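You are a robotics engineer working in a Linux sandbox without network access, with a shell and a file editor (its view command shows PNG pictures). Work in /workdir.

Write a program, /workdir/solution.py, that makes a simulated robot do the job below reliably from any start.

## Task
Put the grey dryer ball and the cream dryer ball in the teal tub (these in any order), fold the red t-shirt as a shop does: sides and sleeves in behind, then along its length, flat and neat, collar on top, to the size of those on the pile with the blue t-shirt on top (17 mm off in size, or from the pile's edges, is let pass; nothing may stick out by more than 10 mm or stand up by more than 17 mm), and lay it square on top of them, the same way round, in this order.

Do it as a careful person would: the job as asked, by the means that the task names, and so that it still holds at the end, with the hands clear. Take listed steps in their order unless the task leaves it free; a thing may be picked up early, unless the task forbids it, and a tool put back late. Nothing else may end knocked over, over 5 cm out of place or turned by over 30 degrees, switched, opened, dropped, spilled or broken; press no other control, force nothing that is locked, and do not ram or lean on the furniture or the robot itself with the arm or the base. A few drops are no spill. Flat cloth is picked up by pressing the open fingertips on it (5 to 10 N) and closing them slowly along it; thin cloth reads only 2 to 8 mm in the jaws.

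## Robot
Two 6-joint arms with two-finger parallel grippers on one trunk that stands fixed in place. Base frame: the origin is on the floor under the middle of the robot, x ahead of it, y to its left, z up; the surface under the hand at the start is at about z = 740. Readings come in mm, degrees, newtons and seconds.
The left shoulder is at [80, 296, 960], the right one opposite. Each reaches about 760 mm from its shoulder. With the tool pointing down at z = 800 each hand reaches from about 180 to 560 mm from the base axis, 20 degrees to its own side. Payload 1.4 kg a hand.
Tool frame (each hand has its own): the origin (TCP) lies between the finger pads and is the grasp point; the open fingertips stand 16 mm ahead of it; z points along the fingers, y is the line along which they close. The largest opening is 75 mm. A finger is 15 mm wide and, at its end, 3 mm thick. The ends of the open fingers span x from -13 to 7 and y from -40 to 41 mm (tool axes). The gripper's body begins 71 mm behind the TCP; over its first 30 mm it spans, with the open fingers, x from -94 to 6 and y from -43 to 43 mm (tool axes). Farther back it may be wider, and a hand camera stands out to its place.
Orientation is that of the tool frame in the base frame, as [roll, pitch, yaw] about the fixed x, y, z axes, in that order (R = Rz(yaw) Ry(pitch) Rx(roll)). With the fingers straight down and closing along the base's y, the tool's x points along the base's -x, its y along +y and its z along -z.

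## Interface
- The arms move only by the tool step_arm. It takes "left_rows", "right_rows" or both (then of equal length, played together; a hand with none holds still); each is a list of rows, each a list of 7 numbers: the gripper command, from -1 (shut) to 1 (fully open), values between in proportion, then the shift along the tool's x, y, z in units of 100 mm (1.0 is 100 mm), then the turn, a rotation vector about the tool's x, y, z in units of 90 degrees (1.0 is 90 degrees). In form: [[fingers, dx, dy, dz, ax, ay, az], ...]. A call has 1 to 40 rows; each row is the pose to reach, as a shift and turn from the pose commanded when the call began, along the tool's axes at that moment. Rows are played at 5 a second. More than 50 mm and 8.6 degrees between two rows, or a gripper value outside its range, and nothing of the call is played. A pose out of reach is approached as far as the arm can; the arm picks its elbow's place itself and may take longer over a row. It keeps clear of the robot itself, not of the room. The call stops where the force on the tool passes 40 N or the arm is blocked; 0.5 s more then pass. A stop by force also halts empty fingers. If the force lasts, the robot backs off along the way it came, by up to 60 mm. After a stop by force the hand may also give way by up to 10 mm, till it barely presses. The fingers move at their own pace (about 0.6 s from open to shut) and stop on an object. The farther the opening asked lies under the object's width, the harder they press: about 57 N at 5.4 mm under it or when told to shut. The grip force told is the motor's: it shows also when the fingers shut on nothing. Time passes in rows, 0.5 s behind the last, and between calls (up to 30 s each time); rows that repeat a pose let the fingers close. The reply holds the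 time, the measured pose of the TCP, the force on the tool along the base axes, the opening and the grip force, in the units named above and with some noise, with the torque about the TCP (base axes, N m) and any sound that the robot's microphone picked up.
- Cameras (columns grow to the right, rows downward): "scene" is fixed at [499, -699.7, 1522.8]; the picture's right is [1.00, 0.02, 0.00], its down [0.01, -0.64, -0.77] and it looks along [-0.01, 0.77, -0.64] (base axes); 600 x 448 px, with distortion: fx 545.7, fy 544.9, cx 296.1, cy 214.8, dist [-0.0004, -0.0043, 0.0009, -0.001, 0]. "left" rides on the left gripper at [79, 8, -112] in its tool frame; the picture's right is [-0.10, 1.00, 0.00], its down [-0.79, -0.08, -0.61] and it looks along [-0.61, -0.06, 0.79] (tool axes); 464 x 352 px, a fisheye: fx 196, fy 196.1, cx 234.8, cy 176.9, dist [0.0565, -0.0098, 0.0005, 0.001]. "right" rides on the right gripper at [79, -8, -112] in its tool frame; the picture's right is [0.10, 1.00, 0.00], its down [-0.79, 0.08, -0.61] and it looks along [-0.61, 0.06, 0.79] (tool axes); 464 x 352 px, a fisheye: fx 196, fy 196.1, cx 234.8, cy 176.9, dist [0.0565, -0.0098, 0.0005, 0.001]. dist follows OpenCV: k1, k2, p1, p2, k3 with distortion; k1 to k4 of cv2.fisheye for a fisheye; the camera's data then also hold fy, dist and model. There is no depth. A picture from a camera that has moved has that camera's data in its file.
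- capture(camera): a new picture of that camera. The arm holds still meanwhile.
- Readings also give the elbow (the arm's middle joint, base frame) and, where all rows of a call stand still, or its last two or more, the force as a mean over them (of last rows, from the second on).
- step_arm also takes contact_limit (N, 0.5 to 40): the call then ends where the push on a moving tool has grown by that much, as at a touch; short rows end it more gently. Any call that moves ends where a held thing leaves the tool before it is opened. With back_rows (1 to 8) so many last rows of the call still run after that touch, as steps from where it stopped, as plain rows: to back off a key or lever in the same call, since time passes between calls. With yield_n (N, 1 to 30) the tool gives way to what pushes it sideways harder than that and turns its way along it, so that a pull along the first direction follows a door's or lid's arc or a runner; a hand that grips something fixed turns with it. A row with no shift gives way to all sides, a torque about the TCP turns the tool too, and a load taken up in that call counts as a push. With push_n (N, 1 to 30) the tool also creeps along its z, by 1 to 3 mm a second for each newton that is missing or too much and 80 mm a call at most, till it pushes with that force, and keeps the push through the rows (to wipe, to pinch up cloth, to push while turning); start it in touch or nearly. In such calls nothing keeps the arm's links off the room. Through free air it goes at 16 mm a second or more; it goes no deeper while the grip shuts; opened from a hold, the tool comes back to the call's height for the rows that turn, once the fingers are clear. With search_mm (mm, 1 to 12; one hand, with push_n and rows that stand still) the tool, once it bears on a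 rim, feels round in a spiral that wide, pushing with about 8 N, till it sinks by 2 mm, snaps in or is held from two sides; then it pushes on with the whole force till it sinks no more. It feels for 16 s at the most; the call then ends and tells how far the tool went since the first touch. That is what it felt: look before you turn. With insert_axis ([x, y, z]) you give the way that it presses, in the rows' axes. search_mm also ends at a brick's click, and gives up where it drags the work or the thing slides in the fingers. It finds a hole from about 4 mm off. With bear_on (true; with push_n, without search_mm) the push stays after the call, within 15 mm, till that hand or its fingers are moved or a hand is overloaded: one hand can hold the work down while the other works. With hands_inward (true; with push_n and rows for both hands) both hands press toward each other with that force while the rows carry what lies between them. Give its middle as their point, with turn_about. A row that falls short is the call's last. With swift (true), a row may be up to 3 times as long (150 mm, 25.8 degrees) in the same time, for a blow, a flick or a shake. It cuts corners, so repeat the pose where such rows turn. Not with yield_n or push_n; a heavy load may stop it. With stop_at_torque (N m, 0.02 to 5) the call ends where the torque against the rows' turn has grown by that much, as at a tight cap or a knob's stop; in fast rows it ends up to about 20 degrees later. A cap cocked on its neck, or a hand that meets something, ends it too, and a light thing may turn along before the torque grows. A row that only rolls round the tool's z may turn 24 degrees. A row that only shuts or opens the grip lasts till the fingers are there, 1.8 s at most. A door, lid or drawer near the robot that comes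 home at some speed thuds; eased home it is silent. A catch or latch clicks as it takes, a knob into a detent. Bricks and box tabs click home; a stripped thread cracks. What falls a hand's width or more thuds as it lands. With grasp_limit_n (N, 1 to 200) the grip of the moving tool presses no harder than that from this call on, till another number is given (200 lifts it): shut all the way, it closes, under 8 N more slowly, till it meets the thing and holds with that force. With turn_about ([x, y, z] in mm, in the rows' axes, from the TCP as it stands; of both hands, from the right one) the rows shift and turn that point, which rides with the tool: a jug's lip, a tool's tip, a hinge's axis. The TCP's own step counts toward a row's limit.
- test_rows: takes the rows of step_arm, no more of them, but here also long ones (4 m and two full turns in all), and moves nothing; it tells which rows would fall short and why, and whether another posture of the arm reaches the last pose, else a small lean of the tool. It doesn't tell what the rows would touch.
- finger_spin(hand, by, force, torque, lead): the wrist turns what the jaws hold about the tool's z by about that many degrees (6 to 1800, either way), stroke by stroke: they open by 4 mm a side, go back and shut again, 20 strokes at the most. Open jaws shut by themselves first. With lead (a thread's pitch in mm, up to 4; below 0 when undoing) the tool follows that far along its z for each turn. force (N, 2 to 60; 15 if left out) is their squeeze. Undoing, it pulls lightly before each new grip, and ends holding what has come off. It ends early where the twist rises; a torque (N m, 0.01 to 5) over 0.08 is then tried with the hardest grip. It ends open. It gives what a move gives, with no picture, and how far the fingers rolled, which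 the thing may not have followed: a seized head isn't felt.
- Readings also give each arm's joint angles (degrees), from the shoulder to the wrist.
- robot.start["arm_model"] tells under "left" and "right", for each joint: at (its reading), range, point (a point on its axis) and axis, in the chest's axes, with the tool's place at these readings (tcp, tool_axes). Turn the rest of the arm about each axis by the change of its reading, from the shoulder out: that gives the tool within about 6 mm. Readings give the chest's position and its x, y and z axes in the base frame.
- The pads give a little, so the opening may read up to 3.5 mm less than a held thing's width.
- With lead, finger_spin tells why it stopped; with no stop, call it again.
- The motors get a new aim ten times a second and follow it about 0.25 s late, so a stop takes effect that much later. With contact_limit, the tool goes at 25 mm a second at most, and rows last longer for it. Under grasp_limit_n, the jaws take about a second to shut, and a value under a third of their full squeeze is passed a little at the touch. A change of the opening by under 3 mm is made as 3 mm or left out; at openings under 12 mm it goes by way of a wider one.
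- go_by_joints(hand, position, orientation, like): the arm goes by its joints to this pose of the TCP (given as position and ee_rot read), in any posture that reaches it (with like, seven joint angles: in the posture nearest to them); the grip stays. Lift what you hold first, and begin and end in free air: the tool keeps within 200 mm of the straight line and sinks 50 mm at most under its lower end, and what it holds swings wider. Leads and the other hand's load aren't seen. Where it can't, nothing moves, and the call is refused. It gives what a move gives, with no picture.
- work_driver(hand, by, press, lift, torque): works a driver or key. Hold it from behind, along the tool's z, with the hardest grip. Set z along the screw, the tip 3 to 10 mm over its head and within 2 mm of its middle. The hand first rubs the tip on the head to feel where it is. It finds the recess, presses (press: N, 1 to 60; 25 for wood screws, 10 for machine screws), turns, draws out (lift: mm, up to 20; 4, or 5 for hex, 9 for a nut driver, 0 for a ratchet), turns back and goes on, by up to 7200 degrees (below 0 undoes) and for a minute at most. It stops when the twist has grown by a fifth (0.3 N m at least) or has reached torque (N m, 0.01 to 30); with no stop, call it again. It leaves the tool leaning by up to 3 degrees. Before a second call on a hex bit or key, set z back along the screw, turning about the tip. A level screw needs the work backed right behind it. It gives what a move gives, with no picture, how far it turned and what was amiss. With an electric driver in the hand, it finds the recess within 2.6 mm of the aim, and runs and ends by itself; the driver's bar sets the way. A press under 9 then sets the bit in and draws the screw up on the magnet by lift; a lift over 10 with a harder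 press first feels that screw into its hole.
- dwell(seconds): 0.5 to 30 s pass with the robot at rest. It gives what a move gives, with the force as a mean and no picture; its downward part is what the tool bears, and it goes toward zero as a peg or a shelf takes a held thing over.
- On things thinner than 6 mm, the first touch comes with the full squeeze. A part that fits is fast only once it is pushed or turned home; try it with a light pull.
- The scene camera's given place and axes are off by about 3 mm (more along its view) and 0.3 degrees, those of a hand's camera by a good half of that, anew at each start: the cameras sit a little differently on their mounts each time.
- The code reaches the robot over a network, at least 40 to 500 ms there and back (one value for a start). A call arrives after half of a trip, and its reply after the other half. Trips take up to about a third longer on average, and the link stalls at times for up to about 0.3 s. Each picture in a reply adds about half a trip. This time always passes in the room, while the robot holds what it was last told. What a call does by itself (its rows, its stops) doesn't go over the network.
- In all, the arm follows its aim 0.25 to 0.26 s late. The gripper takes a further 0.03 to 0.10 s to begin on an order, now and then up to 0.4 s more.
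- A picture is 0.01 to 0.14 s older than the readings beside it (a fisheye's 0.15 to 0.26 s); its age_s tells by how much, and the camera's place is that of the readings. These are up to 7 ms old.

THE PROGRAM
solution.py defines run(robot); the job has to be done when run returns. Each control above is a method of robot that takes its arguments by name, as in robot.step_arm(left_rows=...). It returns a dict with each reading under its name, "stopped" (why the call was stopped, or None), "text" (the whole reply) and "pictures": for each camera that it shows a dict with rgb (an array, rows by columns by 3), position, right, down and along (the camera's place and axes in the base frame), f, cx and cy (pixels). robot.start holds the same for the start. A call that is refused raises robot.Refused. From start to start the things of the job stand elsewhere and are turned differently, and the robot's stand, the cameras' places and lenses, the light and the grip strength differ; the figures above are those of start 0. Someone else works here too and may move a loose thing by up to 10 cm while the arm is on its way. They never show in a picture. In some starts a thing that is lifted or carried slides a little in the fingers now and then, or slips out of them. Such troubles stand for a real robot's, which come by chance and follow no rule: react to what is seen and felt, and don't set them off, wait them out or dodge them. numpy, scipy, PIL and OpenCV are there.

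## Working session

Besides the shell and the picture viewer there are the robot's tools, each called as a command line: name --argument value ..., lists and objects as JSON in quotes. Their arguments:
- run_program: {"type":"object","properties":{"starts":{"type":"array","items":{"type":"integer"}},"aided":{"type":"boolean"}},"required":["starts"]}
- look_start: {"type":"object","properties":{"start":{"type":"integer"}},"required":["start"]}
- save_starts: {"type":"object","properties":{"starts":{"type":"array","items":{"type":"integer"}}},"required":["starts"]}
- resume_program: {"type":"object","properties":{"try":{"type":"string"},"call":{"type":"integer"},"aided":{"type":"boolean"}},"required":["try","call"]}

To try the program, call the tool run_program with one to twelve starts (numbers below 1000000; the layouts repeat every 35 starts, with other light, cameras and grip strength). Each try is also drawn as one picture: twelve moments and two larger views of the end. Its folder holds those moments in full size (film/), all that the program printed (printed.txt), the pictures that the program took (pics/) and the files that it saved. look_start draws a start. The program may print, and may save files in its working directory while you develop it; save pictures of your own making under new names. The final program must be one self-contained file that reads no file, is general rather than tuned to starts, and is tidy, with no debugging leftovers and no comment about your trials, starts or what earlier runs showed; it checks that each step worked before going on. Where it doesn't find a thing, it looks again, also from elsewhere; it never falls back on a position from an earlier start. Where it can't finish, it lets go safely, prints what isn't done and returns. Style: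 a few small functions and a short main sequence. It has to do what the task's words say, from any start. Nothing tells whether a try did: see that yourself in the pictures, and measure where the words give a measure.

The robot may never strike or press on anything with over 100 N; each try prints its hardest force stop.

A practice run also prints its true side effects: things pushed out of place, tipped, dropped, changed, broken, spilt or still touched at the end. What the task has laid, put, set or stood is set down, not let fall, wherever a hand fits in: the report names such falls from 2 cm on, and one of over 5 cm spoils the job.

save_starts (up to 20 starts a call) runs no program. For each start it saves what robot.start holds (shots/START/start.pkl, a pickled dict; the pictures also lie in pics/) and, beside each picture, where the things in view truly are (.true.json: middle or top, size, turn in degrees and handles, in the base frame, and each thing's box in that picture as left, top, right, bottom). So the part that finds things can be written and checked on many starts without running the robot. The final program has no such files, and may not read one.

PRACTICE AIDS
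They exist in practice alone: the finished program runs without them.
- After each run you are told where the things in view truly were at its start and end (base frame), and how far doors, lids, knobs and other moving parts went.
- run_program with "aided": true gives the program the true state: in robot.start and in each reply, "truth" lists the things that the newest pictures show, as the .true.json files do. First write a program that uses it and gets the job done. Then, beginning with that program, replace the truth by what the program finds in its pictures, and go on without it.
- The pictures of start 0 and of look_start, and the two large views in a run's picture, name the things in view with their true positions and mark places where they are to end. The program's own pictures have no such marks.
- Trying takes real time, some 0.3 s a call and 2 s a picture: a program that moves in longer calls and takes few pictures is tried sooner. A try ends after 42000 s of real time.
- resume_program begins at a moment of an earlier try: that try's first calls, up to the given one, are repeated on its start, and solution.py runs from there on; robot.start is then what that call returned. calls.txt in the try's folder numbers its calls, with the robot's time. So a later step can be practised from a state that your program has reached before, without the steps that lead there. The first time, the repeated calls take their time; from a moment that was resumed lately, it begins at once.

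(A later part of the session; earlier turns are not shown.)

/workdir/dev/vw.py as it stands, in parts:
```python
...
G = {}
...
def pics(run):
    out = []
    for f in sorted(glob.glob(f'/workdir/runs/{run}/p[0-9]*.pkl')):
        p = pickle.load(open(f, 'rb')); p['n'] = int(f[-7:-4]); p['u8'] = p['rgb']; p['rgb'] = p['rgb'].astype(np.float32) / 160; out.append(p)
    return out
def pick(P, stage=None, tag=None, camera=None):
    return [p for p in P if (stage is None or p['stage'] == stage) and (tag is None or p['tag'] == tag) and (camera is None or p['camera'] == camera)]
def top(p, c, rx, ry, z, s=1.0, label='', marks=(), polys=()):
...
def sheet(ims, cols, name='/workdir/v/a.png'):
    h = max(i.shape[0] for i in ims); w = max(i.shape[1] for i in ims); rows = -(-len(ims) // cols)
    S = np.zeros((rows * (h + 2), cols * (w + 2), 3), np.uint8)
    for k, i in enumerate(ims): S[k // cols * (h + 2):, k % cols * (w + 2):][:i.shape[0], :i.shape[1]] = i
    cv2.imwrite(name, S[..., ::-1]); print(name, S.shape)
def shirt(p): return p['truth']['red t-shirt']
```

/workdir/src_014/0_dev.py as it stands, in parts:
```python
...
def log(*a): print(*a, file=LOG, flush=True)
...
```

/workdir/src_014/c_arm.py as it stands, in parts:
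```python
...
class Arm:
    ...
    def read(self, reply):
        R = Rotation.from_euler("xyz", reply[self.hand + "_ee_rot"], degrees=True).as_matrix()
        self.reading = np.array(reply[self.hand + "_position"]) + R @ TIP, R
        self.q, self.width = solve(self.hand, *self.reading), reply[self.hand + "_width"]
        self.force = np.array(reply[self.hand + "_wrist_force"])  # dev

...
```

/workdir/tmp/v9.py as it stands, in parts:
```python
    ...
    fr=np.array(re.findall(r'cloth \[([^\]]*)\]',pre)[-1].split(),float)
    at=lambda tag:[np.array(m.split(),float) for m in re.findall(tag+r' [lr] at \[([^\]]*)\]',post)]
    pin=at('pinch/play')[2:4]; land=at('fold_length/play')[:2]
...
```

run_program --starts '[147,162,146,167,174,157,140,141,169,154,160,173]' --aided true

```text
start 147: the program ran to its end; ended at 492 s after 181 calls; force stops 0; side effects: none; picture: runs/014_start147/film.png
truly, at the start (base frame, mm): grey dryer ball middle [384.0, 302.0, 764.0], turned -61.0 degrees; teal tub top [470.0, 430.0, 744.0], turned -90.0 degrees; cream dryer ball middle [579.0, -287.0, 764.0], turned 124.0 degrees; red t-shirt middle [456.0, 80.0, 742.0], its own corners (two of the hem, then the upper outer ends) [[224.0, -87.0, 742.0], [225.0, 246.0, 742.0], [571.0, 332.0, 743.0], [571.0, -173.0, 743.0]], the middle of its top edge [659.0, 80.0, 742.0], 100% lying open; folded blue t-shirt middle [334.0, -280.0, 771.0], turned -91.0 degrees; folded yellow t-shirt middle [333.0, -278.0, 750.0], turned -93.0 degrees; teal tub middle [470.0, 430.0, 762.0], turned -90.0 degrees
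truly, at the end (base frame, mm): grey dryer ball middle [520.0, 429.0, 770.0], turned -63.0 degrees; teal tub top [470.0, 430.0, 744.0], turned -90.0 degrees; cream dryer ball middle [424.0, 429.0, 768.0], turned -158.0 degrees; red t-shirt middle [310.0, -290.0, 794.0], its own corners (two of the hem, then the upper outer ends) [[431.0, -270.0, 793.0], [413.0, -337.0, 796.0], [296.0, -262.0, 796.0], [320.0, -359.0, 797.0]], the middle of its top edge [406.0, -299.0, 787.0], 27% lying open; folded blue t-shirt middle [334.0, -280.0, 771.0], turned -91.0 degrees; folded yellow t-shirt middle [333.0, -278.0, 750.0], turned -93.0 degrees; teal tub middle [470.0, 430.0, 762.0], turned -90.0 degrees

start 162: the program ran to its end; ended at 412 s after 166 calls; force stops 0; side effects: none; picture: runs/014_start162/film.png
truly, at the start (base frame, mm): grey dryer ball middle [432.0, 159.0, 764.0], turned -87.0 degrees; teal tub top [470.0, 280.0, 744.0], turned -90.0 degrees; cream dryer ball middle [599.0, -388.0, 764.0], turned -55.0 degrees; red t-shirt middle [456.0, -70.0, 742.0], its own corners (two of the hem, then the upper outer ends) [[224.0, -237.0, 742.0], [225.0, 96.0, 742.0], [571.0, 182.0, 743.0], [571.0, -323.0, 743.0]], the middle of its top edge [659.0, -70.0, 742.0], 100% lying open; folded blue t-shirt middle [328.0, -426.0, 771.0], turned -89.0 degrees; folded yellow t-shirt middle [327.0, -423.0, 750.0], turned -92.0 degrees; teal tub middle [470.0, 280.0, 762.0], turned -90.0 degrees
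truly, at the end (base frame, mm): grey dryer ball middle [424.0, 281.0, 768.0], turned -66.0 degrees; teal tub top [470.0, 280.0, 744.0], turned -90.0 degrees; cream dryer ball middle [497.0, 280.0, 769.0], turned 36.0 degrees; red t-shirt middle [319.0, -432.0, 794.0], its own corners (two of the hem, then the upper outer ends) [[420.0, -401.0, 791.0], [424.0, -454.0, 793.0], [360.0, -380.0, 797.0], [303.0, -464.0, 791.0]], the middle of its top edge [422.0, -451.0, 795.0], 27% lying open; folded blue t-shirt middle [327.0, -426.0, 771.0], turned -89.0 degrees; folded yellow t-shirt middle [327.0, -423.0, 750.0], turned -92.0 degrees; teal tub middle [470.0, 280.0, 762.0], turned -90.0 degrees

start 146: the program ran to its end; ended at 431 s after 166 calls; force stops 0; side effects: none; picture: runs/014_start146/film.png
truly, at the start (base frame, mm): grey dryer ball middle [321.0, 271.0, 764.0], turned -123.0 degrees; teal tub top [470.0, 380.0, 744.0], turned -90.0 degrees; cream dryer ball middle [573.0, -299.0, 764.0], turned 51.0 degrees; red t-shirt middle [456.0, 30.0, 742.0], its own corners (two of the hem, then the upper outer ends) [[224.0, -137.0, 742.0], [225.0, 196.0, 742.0], [571.0, 282.0, 743.0], [571.0, -223.0, 743.0]], the middle of its top edge [659.0, 30.0, 742.0], 100% lying open; folded blue t-shirt middle [336.0, -343.0, 771.0], turned -86.0 degrees; folded yellow t-shirt middle [337.0, -338.0, 750.0], turned -89.0 degrees; teal tub middle [470.0, 380.0, 762.0], turned -90.0 degrees
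truly, at the end (base frame, mm): grey dryer ball middle [518.0, 382.0, 768.0], turned -118.0 degrees; teal tub top [470.0, 380.0, 744.0], turned -90.0 degrees; cream dryer ball middle [424.0, 380.0, 768.0], turned 129.0 degrees; red t-shirt middle [317.0, -345.0, 794.0], its own corners (two of the hem, then the upper outer ends) [[415.0, -313.0, 791.0], [420.0, -370.0, 791.0], [316.0, -304.0, 790.0], [354.0, -396.0, 795.0]], the middle of its top edge [423.0, -334.0, 788.0], 26% lying open; folded blue t-shirt middle [336.0, -343.0, 771.0], turned -86.0 degrees; folded yellow t-shirt middle [337.0, -338.0, 750.0], turned -89.0 degrees; teal tub middle [470.0, 380.0, 762.0], turned -90.0 degrees

start 167: the program ran to its end; ended at 432 s after 167 calls; force stops 0; side effects: none; picture: runs/014_start167/film.png
truly, at the start (base frame, mm): grey dryer ball middle [372.0, 171.0, 764.0], turned -69.0 degrees; teal tub top [470.0, 280.0, 744.0], turned -90.0 degrees; cream dryer ball middle [623.0, -522.0, 764.0], turned 90.0 degrees; red t-shirt middle [456.0, -70.0, 742.0], its own corners (two of the hem, then the upper outer ends) [[224.0, -237.0, 742.0], [225.0, 96.0, 742.0], [571.0, 182.0, 743.0], [571.0, -323.0, 743.0]], the middle of its top edge [659.0, -70.0, 742.0], 100% lying open; folded blue t-shirt middle [333.0, -407.0, 771.0], turned -90.0 degrees; folded yellow t-shirt middle [331.0, -404.0, 750.0], turned -92.0 degrees; teal tub middle [470.0, 280.0, 762.0], turned -90.0 degrees
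truly, at the end (base frame, mm): grey dryer ball middle [422.0, 281.0, 768.0], turned -20.0 degrees; teal tub top [470.0, 280.0, 744.0], turned -90.0 degrees; cream dryer ball middle [508.0, 274.0, 769.0], turned -179.0 degrees; red t-shirt middle [314.0, -413.0, 794.0], its own corners (two of the hem, then the upper outer ends) [[407.0, -390.0, 791.0], [408.0, -448.0, 791.0], [337.0, -374.0, 796.0], [303.0, -386.0, 792.0]], the middle of its top edge [418.0, -426.0, 786.0], 26% lying open; folded blue t-shirt middle [333.0, -407.0, 771.0], turned -90.0 degrees; folded yellow t-shirt middle [331.0, -404.0, 750.0], turned -92.0 degrees; teal tub middle [470.0, 280.0, 762.0], turned -90.0 degrees

start 174: the program ran to its end; ended at 420 s after 174 calls; force stops 0; side effects: none; picture: runs/014_start174/film.png
truly, at the start (base frame, mm): grey dryer ball middle [381.0, 307.0, 764.0], turned -101.0 degrees; teal tub top [470.0, 430.0, 744.0], turned -90.0 degrees; cream dryer ball middle [596.0, -221.0, 764.0], turned -157.0 degrees; red t-shirt middle [456.0, 80.0, 742.0], its own corners (two of the hem, then the upper outer ends) [[224.0, -87.0, 742.0], [225.0, 246.0, 742.0], [571.0, 332.0, 743.0], [571.0, -173.0, 743.0]], the middle of its top edge [659.0, 80.0, 742.0], 100% lying open; folded blue t-shirt middle [340.0, -261.0, 771.0], turned -90.0 degrees; folded yellow t-shirt middle [338.0, -259.0, 750.0], turned -92.0 degrees; teal tub middle [470.0, 430.0, 762.0], turned -90.0 degrees
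truly, at the end (base frame, mm): grey dryer ball middle [509.0, 432.0, 768.0], turned -101.0 degrees; cream dryer ball middle [425.0, 430.0, 768.0], turned -89.0 degrees; red t-shirt middle [317.0, -265.0, 794.0], its own corners (two of the hem, then the upper outer ends) [[430.0, -223.0, 795.0], [436.0, -282.0, 792.0], [289.0, -318.0, 790.0], [321.0, -326.0, 796.0]], the middle of its top edge [411.0, -274.0, 789.0], 27% lying open; folded blue t-shirt middle [340.0, -261.0, 771.0], turned -90.0 degrees; teal tub middle [470.0, 430.0, 762.0], turned -90.0 degrees; folded yellow t-shirt middle [338.0, -259.0, 750.0], turned -92.0 degrees

start 157: the program ran to its end; ended at 439 s after 170 calls; force stops 0; side effects: none; picture: runs/014_start157/film.png
truly, at the start (base frame, mm): grey dryer ball middle [296.0, 147.0, 764.0], turned -125.0 degrees; teal tub top [470.0, 280.0, 744.0], turned -90.0 degrees; cream dryer ball middle [619.0, -357.0, 764.0], turned -89.0 degrees; red t-shirt middle [456.0, -70.0, 742.0], its own corners (two of the hem, then the upper outer ends) [[224.0, -237.0, 742.0], [225.0, 96.0, 742.0], [571.0, 182.0, 743.0], [571.0, -323.0, 743.0]], the middle of its top edge [659.0, -70.0, 742.0], 100% lying open; folded blue t-shirt middle [336.0, -433.0, 771.0], turned -87.0 degrees; teal tub middle [470.0, 280.0, 762.0], turned -90.0 degrees; folded yellow t-shirt middle [335.0, -429.0, 750.0], turned -90.0 degrees
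truly, at the end (base frame, mm): grey dryer ball middle [517.0, 280.0, 768.0], turned -90.0 degrees; teal tub top [469.0, 280.0, 744.0], turned -90.0 degrees; cream dryer ball middle [419.0, 276.0, 770.0], turned -8.0 degrees; red t-shirt middle [328.0, -443.0, 793.0], its own corners (two of the hem, then the upper outer ends) [[439.0, -421.0, 792.0], [430.0, -479.0, 792.0], [362.0, -393.0, 795.0], [346.0, -490.0, 790.0]], the middle of its top edge [427.0, -457.0, 788.0], 27% lying open; folded blue t-shirt middle [336.0, -433.0, 771.0], turned -87.0 degrees; folded yellow t-shirt middle [335.0, -429.0, 750.0], turned -90.0 degrees; teal tub middle [469.0, 280.0, 762.0], turned -90.0 degrees

start 140: the program ran to its end; ended at 413 s after 168 calls; force stops 0; side effects: none; picture: runs/014_start140/film.png
truly, at the start (base frame, mm): grey dryer ball middle [389.0, 312.0, 764.0], turned -107.0 degrees; teal tub top [520.0, 430.0, 744.0], turned -90.0 degrees; cream dryer ball middle [704.0, -203.0, 764.0], turned -145.0 degrees; red t-shirt middle [506.0, 80.0, 742.0], its own corners (two of the hem, then the upper outer ends) [[274.0, -87.0, 742.0], [275.0, 246.0, 742.0], [621.0, 332.0, 743.0], [621.0, -173.0, 743.0]], the middle of its top edge [709.0, 80.0, 742.0], 100% lying open; teal tub middle [520.0, 430.0, 762.0], turned -90.0 degrees; folded blue t-shirt middle [383.0, -317.0, 771.0], turned -87.0 degrees; folded yellow t-shirt middle [383.0, -313.0, 750.0], turned -89.0 degrees
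truly, at the end (base frame, mm): grey dryer ball middle [474.0, 431.0, 768.0], turned -104.0 degrees; teal tub top [520.0, 430.0, 744.0], turned -90.0 degrees; cream dryer ball middle [557.0, 435.0, 769.0], turned -48.0 degrees; red t-shirt middle [357.0, -321.0, 793.0], its own corners (two of the hem, then the upper outer ends) [[456.0, -295.0, 792.0], [459.0, -352.0, 791.0], [363.0, -286.0, 790.0], [400.0, -353.0, 795.0]], the middle of its top edge [460.0, -311.0, 789.0], 27% lying open; folded blue t-shirt middle [383.0, -317.0, 771.0], turned -87.0 degrees; folded yellow t-shirt middle [383.0, -313.0, 750.0], turned -89.0 degrees; teal tub middle [520.0, 430.0, 762.0], turned -90.0 degrees

start 141: the program ran to its end; ended at 387 s after 166 calls; force stops 0; side effects: none; picture: runs/014_start141/film.png
truly, at the start (base frame, mm): grey dryer ball middle [312.0, 242.0, 764.0], turned -113.0 degrees; teal tub top [420.0, 380.0, 744.0], turned -90.0 degrees; cream dryer ball middle [564.0, -354.0, 764.0], turned 56.0 degrees; red t-shirt middle [406.0, 30.0, 742.0], its own corners (two of the hem, then the upper outer ends) [[174.0, -137.0, 742.0], [175.0, 196.0, 742.0], [521.0, 282.0, 743.0], [521.0, -223.0, 743.0]], the middle of its top edge [609.0, 30.0, 742.0], 100% lying open; folded blue t-shirt middle [288.0, -333.0, 771.0], turned -89.0 degrees; folded yellow t-shirt middle [286.0, -330.0, 750.0], turned -91.0 degrees; teal tub middle [420.0, 380.0, 762.0], turned -90.0 degrees
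truly, at the end (base frame, mm): grey dryer ball middle [467.0, 381.0, 768.0], turned -101.0 degrees; teal tub top [420.0, 380.0, 744.0], turned -90.0 degrees; cream dryer ball middle [376.0, 380.0, 768.0], turned 141.0 degrees; red t-shirt middle [271.0, -335.0, 794.0], its own corners (two of the hem, then the upper outer ends) [[374.0, -306.0, 791.0], [369.0, -365.0, 791.0], [272.0, -331.0, 787.0], [279.0, -376.0, 797.0]], the middle of its top edge [379.0, -329.0, 787.0], 25% lying open; folded blue t-shirt middle [288.0, -333.0, 771.0], turned -89.0 degrees; folded yellow t-shirt middle [286.0, -330.0, 750.0], turned -91.0 degrees; teal tub middle [420.0, 380.0, 762.0], turned -90.0 degrees

start 169: the program ran to its end; ended at 425 s after 178 calls; force stops 0; side effects: none; picture: runs/014_start169/film.png
truly, at the start (base frame, mm): grey dryer ball middle [380.0, 117.0, 764.0], turned -74.0 degrees; teal tub top [420.0, 230.0, 744.0], turned -90.0 degrees; cream dryer ball middle [545.0, -423.0, 764.0], turned -102.0 degrees; red t-shirt middle [406.0, -120.0, 742.0], its own corners (two of the hem, then the upper outer ends) [[174.0, -287.0, 742.0], [175.0, 46.0, 742.0], [521.0, 132.0, 743.0], [521.0, -373.0, 743.0]], the middle of its top edge [609.0, -120.0, 742.0], 100% lying open; teal tub middle [420.0, 230.0, 762.0], turned -90.0 degrees; folded blue t-shirt middle [287.0, -531.0, 771.0], turned -90.0 degrees; folded yellow t-shirt middle [285.0, -529.0, 750.0], turned -93.0 degrees
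truly, at the end (base frame, mm): grey dryer ball middle [467.0, 232.0, 768.0], turned -18.0 degrees; teal tub top [420.0, 230.0, 744.0], turned -90.0 degrees; cream dryer ball middle [369.0, 230.0, 770.0], turned -10.0 degrees; red t-shirt middle [272.0, -530.0, 794.0], its own corners (two of the hem, then the upper outer ends) [[364.0, -524.0, 790.0], [379.0, -557.0, 792.0], [291.0, -463.0, 800.0], [289.0, -571.0, 791.0]], the middle of its top edge [376.0, -533.0, 789.0], 25% lying open; folded blue t-shirt middle [283.0, -531.0, 771.0], turned -90.0 degrees; folded yellow t-shirt middle [285.0, -529.0, 750.0], turned -93.0 degrees; teal tub middle [420.0, 230.0, 762.0], turned -90.0 degrees

start 154: the program ran to its end; ended at 513 s after 186 calls; force stops 0; side effects: none; picture: runs/014_start154/film.png
truly, at the start (base frame, mm): grey dryer ball middle [385.0, 136.0, 764.0], turned -58.0 degrees; teal tub top [520.0, 230.0, 744.0], turned -90.0 degrees; cream dryer ball middle [658.0, -459.0, 764.0], turned -160.0 degrees; red t-shirt middle [506.0, -120.0, 742.0], its own corners (two of the hem, then the upper outer ends) [[274.0, -287.0, 742.0], [275.0, 46.0, 742.0], [621.0, 132.0, 743.0], [621.0, -373.0, 743.0]], the middle of its top edge [709.0, -120.0, 742.0], 100% lying open; folded blue t-shirt middle [391.0, -489.0, 771.0], turned -83.0 degrees; folded yellow t-shirt middle [391.0, -482.0, 750.0], turned -85.0 degrees; teal tub middle [520.0, 230.0, 762.0], turned -90.0 degrees
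truly, at the end (base frame, mm): grey dryer ball middle [569.0, 229.0, 769.0], turned -38.0 degrees; teal tub top [519.0, 230.0, 744.0], turned -90.0 degrees; cream dryer ball middle [473.0, 237.0, 769.0], turned -48.0 degrees; red t-shirt middle [418.0, -448.0, 785.0], its own corners (two of the hem, then the upper outer ends) [[539.0, -317.0, 745.0], [545.0, -477.0, 759.0], [498.0, -426.0, 788.0], [415.0, -411.0, 788.0]], the middle of its top edge [463.0, -432.0, 802.0], 37% lying open; folded blue t-shirt middle [358.0, -491.0, 771.0], turned -82.0 degrees; folded yellow t-shirt middle [390.0, -482.0, 750.0], turned -85.0 degrees; teal tub middle [519.0, 230.0, 762.0], turned -90.0 degrees

start 160: the program ran to its end; ended at 395 s after 170 calls; force stops 0; side effects: none; picture: runs/014_start160/film.png
truly, at the start (base frame, mm): grey dryer ball middle [279.0, 193.0, 764.0], turned -88.0 degrees; teal tub top [420.0, 330.0, 744.0], turned -90.0 degrees; cream dryer ball middle [476.0, -408.0, 764.0], turned -123.0 degrees; red t-shirt middle [406.0, -20.0, 742.0], its own corners (two of the hem, then the upper outer ends) [[174.0, -187.0, 742.0], [175.0, 146.0, 742.0], [521.0, 232.0, 743.0], [521.0, -273.0, 743.0]], the middle of its top edge [609.0, -20.0, 742.0], 100% lying open; teal tub middle [420.0, 330.0, 762.0], turned -90.0 degrees; folded blue t-shirt middle [284.0, -393.0, 771.0], turned -90.0 degrees; folded yellow t-shirt middle [282.0, -390.0, 750.0], turned -92.0 degrees
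truly, at the end (base frame, mm): grey dryer ball middle [375.0, 330.0, 768.0], turned -65.0 degrees; teal tub top [420.0, 330.0, 744.0], turned -90.0 degrees; cream dryer ball middle [465.0, 331.0, 768.0], turned -29.0 degrees; red t-shirt middle [272.0, -390.0, 794.0], its own corners (two of the hem, then the upper outer ends) [[368.0, -370.0, 795.0], [368.0, -417.0, 791.0], [303.0, -322.0, 803.0], [250.0, -414.0, 788.0]], the middle of its top edge [383.0, -387.0, 786.0], 26% lying open; folded blue t-shirt middle [274.0, -393.0, 771.0], turned -88.0 degrees; folded yellow t-shirt middle [281.0, -390.0, 750.0], turned -92.0 degrees; teal tub middle [420.0, 330.0, 762.0], turned -90.0 degrees

start 173: the program ran to its end; ended at 438 s after 175 calls; force stops 0; side effects: none; picture: runs/014_start173/film.png
truly, at the start (base frame, mm): grey dryer ball middle [452.0, 217.0, 764.0], turned -110.0 degrees; teal tub top [520.0, 330.0, 744.0], turned -90.0 degrees; cream dryer ball middle [576.0, -381.0, 764.0], turned -170.0 degrees; red t-shirt middle [506.0, -20.0, 742.0], its own corners (two of the hem, then the upper outer ends) [[274.0, -187.0, 742.0], [275.0, 146.0, 742.0], [621.0, 232.0, 743.0], [621.0, -273.0, 743.0]], the middle of its top edge [709.0, -20.0, 742.0], 100% lying open; folded blue t-shirt middle [384.0, -412.0, 771.0], turned -92.0 degrees; folded yellow t-shirt middle [382.0, -411.0, 750.0], turned -95.0 degrees; teal tub middle [520.0, 330.0, 762.0], turned -90.0 degrees
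truly, at the end (base frame, mm): grey dryer ball middle [565.0, 326.0, 769.0], turned -76.0 degrees; teal tub top [520.0, 330.0, 744.0], turned -90.0 degrees; cream dryer ball middle [472.0, 331.0, 768.0], turned -80.0 degrees; red t-shirt middle [379.0, -414.0, 794.0], its own corners (two of the hem, then the upper outer ends) [[477.0, -387.0, 791.0], [475.0, -455.0, 792.0], [419.0, -373.0, 800.0], [380.0, -408.0, 787.0]], the middle of its top edge [485.0, -433.0, 789.0], 27% lying open; folded blue t-shirt middle [384.0, -412.0, 771.0], turned -92.0 degrees; folded yellow t-shirt middle [382.0, -411.0, 750.0], turned -95.0 degrees; teal tub middle [520.0, 330.0, 762.0], turned -90.0 degrees
```

```bash
cd /workdir; cat > tmp/s4.py <<'E'
"""Per start: strip before the length fold, packet on the table, packet on the pile."""
import sys, numpy as np
sys.path.insert(0,'/workdir/dev')
from vw import *
run, starts = sys.argv[1], sys.argv[2].split(',')
ims=[]
for s in starts:
    P = pics(f'{run}_start{s}'); row=[]
    c=[p for p in P if p['tag']=='find_shirt']
    if c:
        p=c[-1]; t=shirt(p); row.append(top(p,t['centre'],255,125,746,0.6,f"{s} {t['top_z']:.0f}"))
    c=[p for p in P if p['tag']=='measure_packet']
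    for p in c[:1]+c[1:][-1:]:
        t=shirt(p); polys=[]; on = t['centre'][2] > 775
        if on:
            b = p['truth']['folded blue t-shirt']; polys=[G['place'](np.array([*b['centre'][:2], b['yaw']+90]), G['oblong'](229,189))]
        row.append(top(p,t['centre'],153,135,800 if on else 758,1.0,f"{p['stage']} {t['top_z']:.0f}",polys=polys))
    if row: ims.append(np.hstack([r[:305] for r in row]))
sheet(ims,2)
E
python tmp/s4.py 014 147,162,146,167,174,157,140,141; for s in 147 162 146 167 174 157 140 141 169 154 160 173; do echo "== $s"; grep -E "TEXT|^  packet|OFF|  hem|== again|slant [lr]" runs/014_start$s/log.txt | cut -c1-170 | tr '\n' '|' | sed 's/  */ /g'; echo; done
```

```text
/workdir/v/a.png (1228, 1384, 3)
== 147
 TEXT travel/play ['right hand out of reach, approached as far as the arm can: row 2 (row 2: the arm would meet the other arm; short by 12.0 mm and 1.0 degrees)']| TEXT travel/play ['right hand out of reach, approached as far as the arm can: row 1 (row 1: the arm would meet the other arm; short by 10.0 mm and 1.0 degrees)']| TEXT travel/play ['right hand out of reach, approached as far as the arm can: row 1 (row 1: the arm would meet the other arm; short by 12.0 mm and 1.0 degrees)']| TEXT pinch/play ['right hand out of reach, approached as far as the arm can: row 1 (row 1: the arm would meet the other arm; short by 3.0 mm and 1.0 degrees)']|== again [379.9|3027]| hem [663.2 3.5 177.5] strip [676. 11. 181.1]| slant left 20 46.0| slant right 20 46.0| packet [491.6 21.6 -4.6] [205.7 174.4] tips [ -1.1 214.4 -90.4 88.6]| packet [ 488.3 -289.7 2. ] [208.2 177.4] tips [ -1.4 214.7 -91. 91. ]| OFF [ 6.3 -3.9] 1.890482016750193| packet [ 210.9 -284.9 -5.5] [214.4 178.2] tips [ -2.9 219.2 -93. 91.7]| OFF [-10.1 1.5] -5.639136903433716|
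== 162
 hem [665. 5. 183.6] strip [669. 3.8 184.2]| slant left 48 42.0| slant right 44 42.0| packet [478. -16.6 10.2] [198.2 188.6] tips [ -2.8 210.2 -101.7 96.3]| packet [ 469. -424.5 2. ] [199.4 189.3] tips [ -3. 209.1 -99.8 96. ]| OFF [-7.4 1.7] 0.23295899637172823| packet [ 217.7 -437.6 -0.3] [204.6 190.7] tips [ -1.6 212.5 -101.6 98.1]| OFF [ 2. -3.6] -2.0834722874764524|
== 146
 hem [663. -1. 178.4] strip [667.3 1.4 178.8]| slant left 20 46.0| slant right 44 42.0| packet [476.6 7.4 -4.5] [204.5 183.5] tips [ -2.1 221. -95.5 93.5]| packet [ 486.9 -336.6 6.6] [205.6 182.8] tips [ -2.5 217.6 -95.1 93.3]| OFF [ 2.4 -2.3] 1.4068118752835739| packet [ 215.7 -358.4 4.8] [209.4 183.2] tips [ -3.9 216.5 -94.5 95. ]| OFF [-8.7 0.4] -0.35408597225701577|
== 167
 hem [670.8 3.3 181.1] strip [675.9 -5.4 180.7]| slant left 24 42.0| slant right 20 44.0| packet [485.5 -0.1 1.9] [201.7 184.1] tips [ -3.8 214.2 -96.4 93.9]| packet [ 482.6 -402.8 2.8] [201.1 187.2] tips [ -3.3 214.9 -97. 95.6]| OFF [2.1 2.1] 0.8317042059539999| packet [ 214.9 -412.9 -1.8] [204.9 187.9] tips [ -2.9 213.4 -96.5 96.5]| OFF [-4.8 1.5] -3.769238218809078|
== 174
== again [329.6|2649]| hem [655.7 24.1 176.9] strip [659.6 27.8 179.1]| slant left 40 42.0| slant right 52 42.0| packet [474.4 25. 1.9] [206.8 181.1] tips [ -2.2 215. -93.8 93.4]| packet [ 492.8 -264.5 1.8] [208. 185.6] tips [ -2.1 214.6 -98.1 96.1]| OFF [ 1.3 -4. ] -0.4063339517740996| packet [ 220.4 -277.4 4.7] [218. 189.5] tips [ -2.7 222.1 -104.6 98.5]| OFF [-10.5 -6.5] 2.4694732726498185|
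== 157
 hem [670.3 -10.4 179.9] strip [672.2 -11. 180.2]| slant left 20 46.0| slant right 20 44.0| packet [493.3 -13.3 1.9] [203.6 176.7] tips [ -1.6 213.4 -90.8 89.9]| packet [ 492.7 -432.4 3.1] [202.8 181.9] tips [ -1.7 211.7 -93.5 92.3]| OFF [ 8.9 -3.1] -0.7782102306487579| packet [ 225.4 -442.2 -4.8] [207.5 183.7] tips [ -1.3 211.6 -93.6 95.6]| OFF [2.6 5.3] -8.683543113759882|
== 140
 hem [682. 7.1 178.8] strip [693. 10.3 180.7]| slant left 20 44.0| slant right 20 50.0| packet [493.9 12.4 -1.6] [202.2 190.3] tips [ -1.3 208.9 -99.3 97.9]| packet [ 541.9 -307.7 5.3] [201. 186.9] tips [ -1.3 208.1 -98.4 96.1]| OFF [11.1 1.1] 1.054222794684473| packet [ 258.7 -329.5 5.1] [205.8 189.2] tips [ -3.1 215.3 -97.3 98.8]| OFF [-11.9 0.6] 0.8557608519055817|
== 141
 hem [662.7 12.4 182. ] strip [676. 11.9 181.3]| slant left 44 42.0| slant right 24 42.0| packet [470.8 -0.5 2.8] [202.9 176. ] tips [ -1.6 217.6 -89.8 89.6]| packet [ 434. -334.7 3.9] [201.6 176.5] tips [ -1.2 214.8 -89.9 89.6]| OFF [ 1.8 -5.4] 1.2153824071674162| packet [ 168. -340.4 1. ] [205. 177.1] tips [ -1.1 215.1 -91.7 91.4]| OFF [-3.2 1.2] -1.656975778035226|
== 169
== again [325.2|2588]| hem [657.1 -36.7 180.6] strip [672. -38.4 179.9]| slant left 48 42.0| slant right 60 40.0| packet [477. -43.6 2.2] [196.9 179. ] tips [ -2.2 208. -91.4 92.1]| packet [ 435.3 -528.9 0.8] [200.5 179.8] tips [ -2.1 210.7 -93.5 92.7]| OFF [-4.6 3.6] -0.24567867152338796| packet [ 177.7 -538.7 2.2] [204.5 179.4] tips [ -1.8 212.5 -92.9 91.6]| OFF [-1.4 -1.6] 1.1533539006312836|
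== 154
 TEXT fold_side/play ['stopped in row 9 (left hand): the held thing left the tool; the commanded pose is now the measured one']|== again [371.9|2668]| hem [682.1 -34. 181.9] strip [689.6 -35.9 180.7]| slant left 20 46.0| slant right 20 48.0| packet [494.3 -32.9 9.7] [206.7 227.9] tips [ -1.6 221.9 -123.1 114.3]| packet [ 589.3 -473.8 13.3] [155.9 258.7] tips [ -57. 167.7 -135.8 145.5]| OFF [54.6 -8.9] 4.872318561824848| packet [ 498.9 -465.3 3.9] [203.2 245.7] tips [ -4.8 220.7 -125. 131.7]| OFF [-33.6 12.7] -4.516636648139013| packet [ 587.3 -478. 14.3] [153.5 259.3] tips [ -59.8 164.1 -133.1 144.4]| OFF [ 52. -12.7] 5.943408428995641| packet [ 300.6 -470.3 8.9] [215.3 194. ] tips [ -19.1 224.4 -105.2 101.7]| OFF [30.5 36.8] 0.4565681976704674|
== 160
 hem [668.9 18.4 180.5] strip [676. 19.1 180.7]| slant left 44 42.0| slant right 20 44.0| packet [477.3 17.8 0.1] [203.4 179.3] tips [ -1. 215.3 -90.9 92.3]| packet [ 435.1 -387.4 1.9] [204.9 176.3] tips [ -3. 216. -89.9 91.7]| OFF [2.4 3.2] 0.28274308726783226| packet [ 172.3 -397.4 1.9] [205.5 175.1] tips [ -2.3 214.8 -89.7 90.5]| OFF [0.4 0.7] 0.24623231695154035|
== 173
== again [337.5|2506]| hem [682.3 -8.2 179.2] strip [697.5 -3.5 179.6]| slant left 20 48.0| slant right 20 46.0| packet [493.6 -4.9 -0.5] [207.9 187.8] tips [ -1. 221.2 -97.2 95.6]| packet [ 538.8 -421.7 -0.6] [205.7 190.9] tips [ -1. 220. -99.8 96.5]| OFF [ 8.2 -2.7] -0.17918130230478752| packet [ 273.2 -414.3 -3.9] [207.8 188.3] tips [ -5.2 216.6 -101.5 97.2]| OFF [3.5 2.5] -3.430186799087388|
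```

View /workdir/v/a.png

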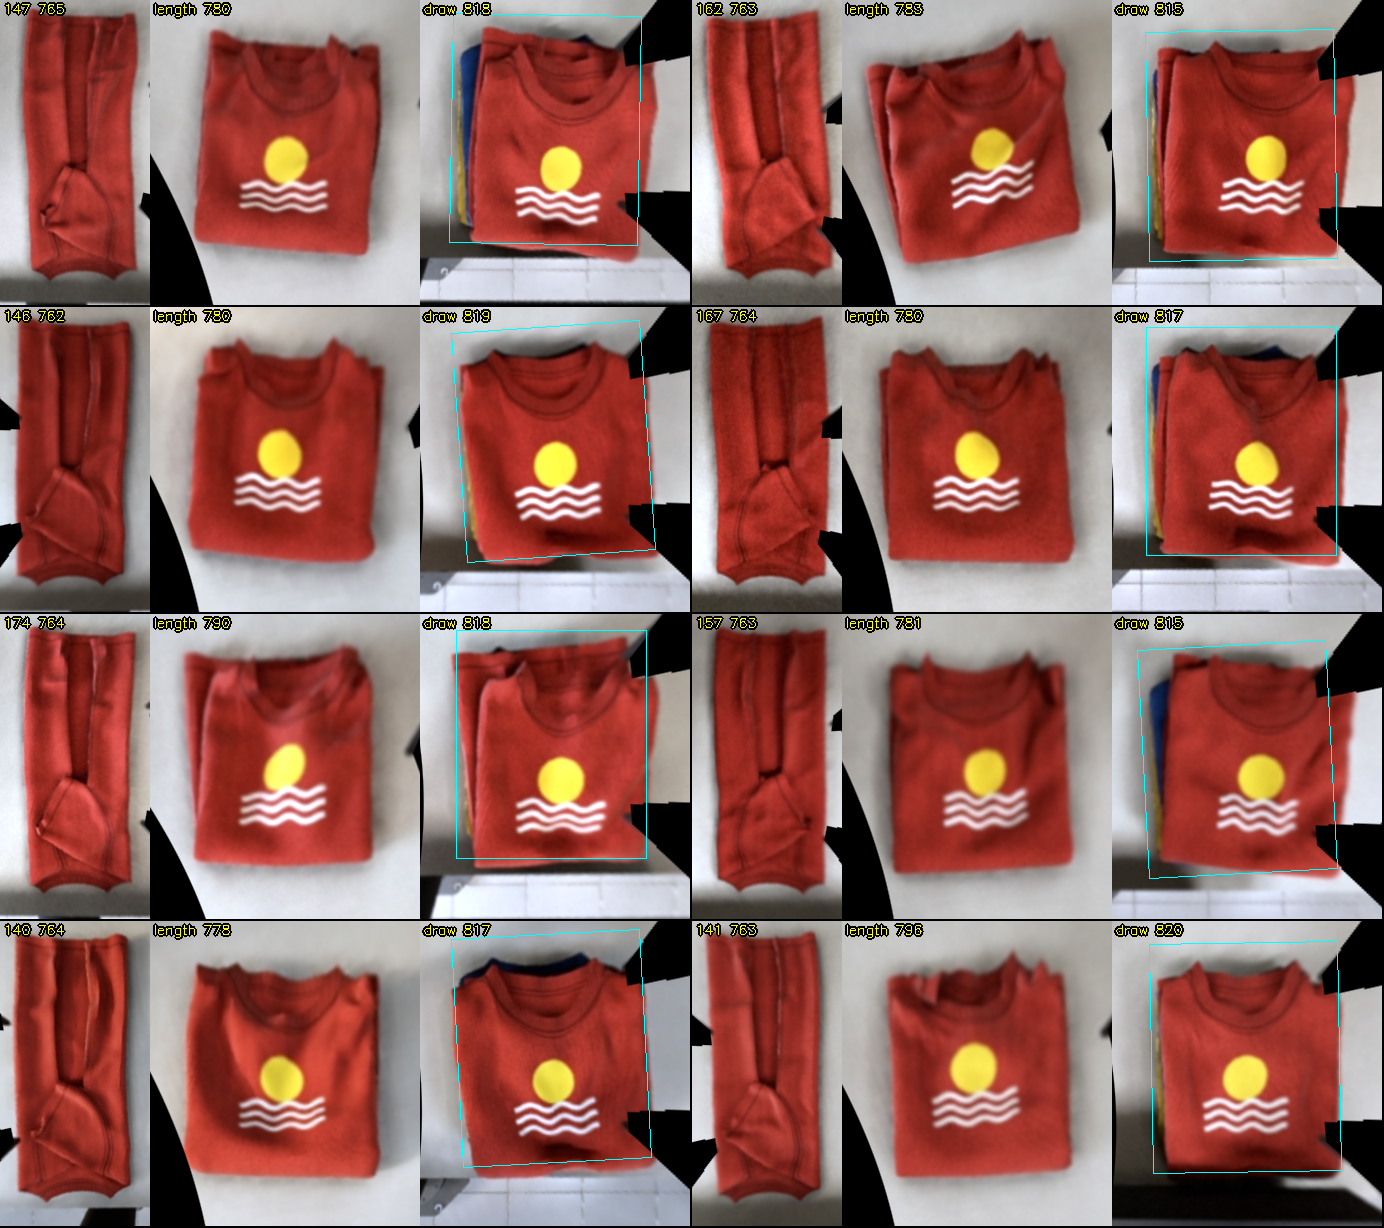

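```bash
cd /workdir; python tmp/s4.py 014 169,154,160,173; cat > tmp/m1.py <<'E'
import sys, re, numpy as np
sys.path.insert(0,'/workdir/dev')
from vw import G
np.set_printoptions(precision=0, suppress=True, linewidth=220)
run = sys.argv[1]
for s in sys.argv[2].split(','):
    L = open(f'/workdir/runs/{run}_start{s}/log.txt').read().split('\n')
    try:
        i = [k for k,l in enumerate(L) if l.startswith('== draw')][-1]
        b = eval([l for l in L if l.startswith('TRUE pile')][-1][10:]); pile = np.array([*b['centre'][:2], b['yaw']+90.])
        m = np.array([float(v) for v in re.findall(r'-?\d+\.?\d*', [l for l in L[:i] if 'shape blue' in l][-1])[:3]])
        t = eval([l for l in L if l.startswith('TRUTH draw')][-1][11:])
        c = G['local'](pile, np.array(t['corners'])); c = c[np.lexsort((c[:,1], c[:,0] > 0))]
        print(s, 'pile err', (m-pile).round(1), 'corners', c.ravel(), 'centre', G['local'](pile, t['centre']), 'top', t['top_z'], '|', *[re.sub(' +',' ',l)[:42] for l in L[i:] if l.startswith(('  local','  held'))])
    except Exception as e: print(s, e)
E
python tmp/m1.py 014 147,162,146,167,174,157,140,141,169,160,173
```

```text
/workdir/v/a.png (614, 1384, 3)
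147 pile err [ 2. -6.  1.] corners [-128.  -77. -108.   76.   85. -107.  107.   68.] centre [-24. -10.] top 818.0 |  local right [-3.2 1.9 0. ] 232 tilt [0. 0  held {'right': array([33. , -3.3])}
162 pile err [ 2. -5.  1.] corners [-111.  -85. -100.   84.   97.  -98.  101.   85.] centre [-9. -6.] top 815.0 |  local right [-12.7 3. 0. ] 274 tilt [0. 0  held {'right': array([31.1, -0.6])}
146 pile err [ 2. -5.  1.] corners [-112.  -82. -114.   77.   85.  -94.   87.   90.] centre [-19.  -1.] top 819.0 |  local right [-0.9 0.9 0. ] 240 tilt [0. 0  held {'right': array([29.8, 0.7])}
167 pile err [ 1. -3.  2.] corners [-122.  -84. -108.   80.   79. -101.   88.   82.] centre [-19.  -6.] top 817.0 |  local right [0.1 1.1 0. ] 242 tilt [0. 0.  held {'right': array([28.6, -1.5])}
174 pile err [ 5. -5.  2.] corners [-116.  -84. -119.   81.  106.  -78.   91.  103.] centre [-23.  -4.] top 818.0 |  local right [-1.7 0.2 0. ] 260 tilt [0. 0  held {'right': array([31. , 0.1])}
157 pile err [ 1. -7.  1.] corners [-119.  -81.  -96.   88.   86. -113.  115.   62.] centre [ -9. -10.] top 815.0 |  local right [-1.1 2.4 0. ] 242 tilt [0. 0  held {'right': array([19.4, -0.9])}
140 pile err [ 2. -4.  1.] corners [-123.  -90. -121.   81.   80.  -95.   67.   98.] centre [-26.  -3.] top 817.0 |  local right [1.4 2. 0. ] 242 tilt [0. 0.   held {'right': array([28.7, -1.8])}
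141 pile err [-2. -3.  2.] corners [-115.  -82. -114.   82.   82.  -92.   89.   90.] centre [-17.  -2.] top 820.0 |  local right [0.1 1.8 0. ] 266 tilt [0. 0.  held {'right': array([27.9, -1. ])}
169 pile err [ 6. -4.  1.] corners [-105.  -85. -104.   82.   98.  -89.   95.   78.] centre [-15.   1.] top 820.0 |  local right [-1.1 2.7 0. ] 232 tilt [0. 0  held {'right': array([27.4, -0.2])}
160 pile err [ 2. -2.  2.] corners [-109.  -76. -108.   80.   91.  -87.   92.   83.] centre [-12.   3.] top 815.0 |  local right [-0.3 1.1 0. ] 232 tilt [0. 0  held {'right': array([29.5, -2.1])}
173 pile err [ 0. -6.  2.] corners [-111.  -86. -101.   90.   92.  -97.   99.   86.] centre [-5. -2.] top 819.0 |  local right [1.5 0.4 0. ] 240 tilt [0. 0.  held {'right': array([20.3, -1.4])}
```

View /workdir/v/a.png

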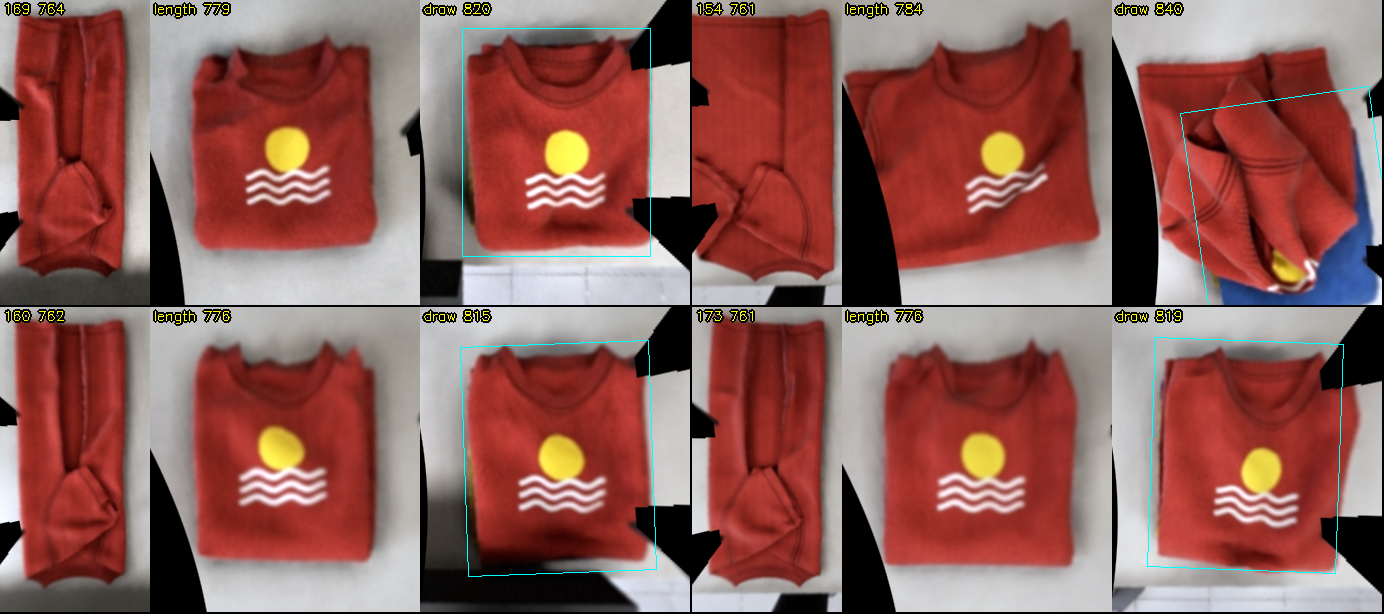

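```bash
cd /workdir; cat > tmp/a4.py <<'E'
import sys, re, numpy as np
sys.path.insert(0,'/workdir/dev')
from vw import *
ims=[]
for s in (147,157,167,173,146,160):
    P = pics(f'014_start{s}')
    L = open(f'/workdir/runs/014_start{s}/log.txt').read().split('\n')
    i = [k for k,l in enumerate(L) if l.startswith('== draw')][-1]
    tips=[np.array([float(v) for v in re.search(r'at \[([^\]]*)\]', l).group(1).split()]) for l in L[i:] if 'pinch/play' in l or 'draw_onto/play' in l]
    print(s, *[l[l.index(' r at'):][:100] for l in L[i:] if 'pinch/play' in l or 'draw_onto/play' in l], sep='\n   ')
    p=pick(P,'draw','pinch')[-1]; t=shirt(p)
    ims.append(top(p,np.array(t['centre'][:2])-[20,0],140,125,754,1.0,f"{s} pinch",marks=tips[:2]))
    p=pick(P,'draw','measure_packet')[-1]; t=shirt(p)
    ims.append(top(p,t['centre'],140,125,800,1.0,f"{s} after",marks=tips[2:3]))
sheet(ims,6)
E
python tmp/a4.py; grep -n "left the tool" -B8 -A6 runs/014_start154/log.txt | cut -c1-200; grep -n "other arm" -B4 -A3 runs/014_start147/log.txt | cut -c1-170 | head -40
```

```text
147
    r at [ 500.3 -290.5  746. ] err [ 3.2 -3.2  5. ] rot [-0.4 -0.3  0.2] F [-6.7  0.4 10.2] w 35.9
    r at [ 526.7 -290.2  747.2] err [ 8.4 -0.3  6.2] rot [ 0.1 -1.7  0.2] F [-9.8  0.8  8. ] w 7.0
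    r at [ 235.6 -289.3  803.4] err [-1.4  0.3 -0.6] rot [-0.1  0.8  0.4] F [1.7 0.3 1.8] w 6.6
    r at [ 238.9 -290.1  874.3] err [ 0.3 -0.6  0.3] rot [-0.1 -0.1  0.1] F [-0.6  0.6 -1.9] w 27.7
157
    r at [ 497.  -430.5  743.9] err [-2.6 -1.   2.9] rot [-0.4  0.2  0.2] F [-1.6 -0.5  8.6] w 28.1
    r at [ 516.6 -430.8  745.1] err [ 5.6 -1.   4.1] rot [ 0.1 -1.4 -0.1] F [-5.3  0.7  5.9] w 5.8
    r at [ 237.1 -445.9  805.3] err [-2.1  1.5  1.3] rot [0.1 0.5 0.5] F [1.  0.7 2. ] w 4.8
    r at [ 237.8 -447.6  874. ] err [-1.9 -0.2 -0. ] rot [-0.1  0.1  0.2] F [ 2.  -3.1 -1.5] w 27.7
167
    r at [ 493.4 -402.7  743.1] err [-1.3 -1.6  2.1] rot [-0.7  0.2 -0. ] F [1.  0.9 7.3] w 35.9
    r at [ 513.8 -402.2  744.4] err [ 2.5 -0.3  3.4] rot [ 0.4 -0.7 -0.2] F [-5.9  0.9  7.5] w 9.0
    r at [ 234.  -413.9  803.6] err [-1.8  1.2 -0.4] rot [0.2 0.3 0.3] F [-0.3  0.4  2.5] w 4.3
    r at [ 237.3 -414.8  873.5] err [-0.9  0.3 -0.4] rot [0.3 0.2 0. ] F [ 2.1  1.2 -2.4] w 28.5
173
    r at [ 546.6 -422.7  744.1] err [-1.7 -1.4  3.1] rot [-0.5  0.1  0.4] F [-1.1 -0.5  8.2] w 28.0
    r at [ 563.6 -423.8  745.9] err [ 3.  -0.9  4.9] rot [-0.  -1.   0.1] F [-6.7  1.3  7. ] w 5.8
    r at [ 281.3 -416.   802.9] err [-4.3  2.4 -1.1] rot [0.3 0.7 0.4] F [2.9 0.6 1.5] w 5.4
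    r at [ 286.2 -418.2  871.6] err [ 0.6  0.2 -2.4] rot [-0.1  0.1  0.4] F [ 0.8  0.1 -2.4] w 28.4
146
    r at [ 497.6 -333.6  742.8] err [-0.3  0.7  1.8] rot [-0.3 -0.   0.2] F [-3.1 -0.4  8.7] w 35.6
    r at [ 517.1 -331.1  744.7] err [1.5 0.5 3.7] rot [ 0.2 -0.6 -0.1] F [-5.5 -0.5  6.8] w 4.1
    r at [ 238.8 -354.7  803.4] err [-1.5  1.2 -0.6] rot [0.1 0.5 0.7] F [1.3 1.5 2.2] w 4.1
    r at [ 239.5 -354.9  875.1] err [-0.7  1.   1.1] rot [0.1 0.1 0.3] F [ 1.7 -0.5 -1.4] w 28.1
160
    r at [ 446.4 -388.1  743.3] err [-0.4 -2.2  2.3] rot [-0.5 -0.   0.1] F [ 1.  -1.2  7.4] w 36.0
    r at [ 471.  -389.5  744.9] err [ 6.6 -2.   3.9] rot [ 0.  -1.2 -0.1] F [-4.2 -0.6  6.4] w 4.0
    r at [ 196.3 -397.9  804.8] err [-0.8  1.6  0.8] rot [ 0.4  0.3 -0. ] F [ 2.5 -0.4  0.6] w 4.0
    r at [ 218.2 -399.5  867.5] err [-1.4 -0.6 -0.4] rot [-0.2  0.  -0.1] F [-3.2  0.2 -2. ] w 27.7
/workdir/v/a.png (564, 1512, 3)
162-  local right [-3.6  9.4  0. ] 170 tilt [ 2.  -0.1 -0. ] True
163-  pic 42 left pinch side 2
164-  local left [ 1.4 15.9  0. ] 104 tilt [ 2.  -0.1 -0. ] True
165-[274.1|1303] pinch/play r at [ 552.7 -195.9  743.3] err [-3.8  0.3  2.3] rot [ 0.2  0.4 -0.1] F [-1.5 -0.8  7.1] w 29.9
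166-[274.1|1303] pinch/play l at [249.2 -79.8 746.1] err [ 2.  -4.1  5.1] rot [-0.6 -0.7 -0.1] F [-2.9  2.4  8.8] w 29.9
167-[276.0|1413] pinch/play r at [ 554.7 -174.5  744.3] err [1.1 6.4 3.3] rot [ 1.5 -0.1  0.2] F [-5.1 -3.4  6.1] w 2.0
168-[276.0|1413] pinch/play l at [248.2 -62.8 746.8] err [-1.9  2.   5.8] rot [ 0.6  0.1 -0.3] F [ 1.4 -6.4  7.2] w 1.3
169-  held {'right': array([ 333.1, -236. ]), 'left': array([  18.3, -146.5])}
170:  TEXT fold_side/play ['stopped in row 9 (left hand): the held thing left the tool; the commanded pose is now the measured one']
171-[279.1|1550] fold_side/play r at [562.  -52.7 857.3] err [ -11.4 -169.6   40. ] rot [-8.1  6.8 -1.5] F [ 0.6 -0.4 -0.1] w 2.0
172-[279.1|1550] fold_side/play l at [248.7 -21.8 787.3] err [ -50.4 -253.1  -87.3] rot [ 0.6 -0.1 -0.1] F [-0.9 -0.1 -0.7] w 0.0
173-[283.2|1672] travel/play l at [267.2 450.1 960.9] err [-2.8  0.1  0.9] rot [-0.7 -0.2  0.2] F [ 0.5  0.1 -1. ] w 24.0
174-[284.3|1711] travel/play l at [271.  449.1 960.2] err [ 1.  -0.9  0.2] rot [ 0.2 -0.3  0.2] F [-1.6 -0.7 -0.3] w 24.0
175-[288.0|1773] travel/play r at [395.9  -3.5 924.8] err [-0.2  1.8 -3.7] rot [ 0.5  0.4 -0.1] F [3.8 3.2 0.2] w 75.0
176-[289.4|1777] travel/play r at [396.8  -4.7 930.1] err [0.7 0.6 1.6] rot [-0.1 -0.3  0.1] F [8.9 7.  2.8] w 75.0
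165-[272.6|1237] pinch/play r at [258.8 105.3 747.7] err [3.4 3.2 6.7] rot [ 0.3 -0.8 -0.3] F [ 0.6 -0.2  7.9] w 29.6
166-[274.6|1385] pinch/play l at [574.7 178.5 743.6] err [ 0.5 -4.2  2.6] rot [-1.1 -0.3 -0.3] F [-1.5  1.8  7.1] w 3.9
167-[274.6|1385] pinch/play r at [260.5  91.6 748.3] err [1.4 1.2 7.3] rot [-0.3 -0.4  0. ] F [3.4 6.9 6. ] w 0.4
168-  held {'left': array([334.9, 234.8])}
169:  TEXT travel/play ['right hand out of reach, approached as far as the arm can: row 2 (row 2: the arm would meet the other arm; short by 12.0 mm and 1.0 degrees)']
170-[275.9|1487] travel/play r at [253.   98.6 775.8] err [ -1.8  -1.8 -10.2] rot [ 1.1  0.7 -0. ] F [-3.  -4.5 -0.5] w 30.4
171:  TEXT travel/play ['right hand out of reach, approached as far as the arm can: row 1 (row 1: the arm would meet the other arm; short by 10.0 mm and 1.0 degrees)']
172-[277.0|1535] travel/play r at [253.   98.7 775.8] err [ -1.8  -1.7 -10.2] rot [ 1.1  0.7 -0. ] F [-2.6 -5.  -0.7] w 30.4
173:  TEXT travel/play ['right hand out of reach, approached as far as the arm can: row 1 (row 1: the arm would meet the other arm; short by 12.0 mm and 1.0 degrees)']
174-[278.2|1568] travel/play r at [253.   98.8 775.8] err [ -1.8  -1.6 -10.2] rot [ 1.1  0.7 -0. ] F [-2.1 -5.   0. ] w 30.4
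175-  pic 43 right pinch side 2
176-  local right [ 1.  -1.8  0. ] 90 tilt [-5.  -0.1  0. ] True
177:  TEXT pinch/play ['right hand out of reach, approached as far as the arm can: row 1 (row 1: the arm would meet the other arm; short by 3.0 mm and 1.0 degrees)']
178-[280.2|1637] pinch/play r at [252.9  98.8 775.8] err [-2.9  0.2 34.8] rot [ 1.1  0.7 -0. ] F [-2.9 -4.7  0.5] w 30.4
179-[282.3|1738] pinch/play r at [260.5  88.1 748.1] err [7.3 4.2 7.1] rot [ 0.7 -1.6  0.2] F [0.2 3.6 8.4] w 1.6
180-  held {'left': array([334.9, 234.8]), 'right': array([ 13.1, 142.8])}
```

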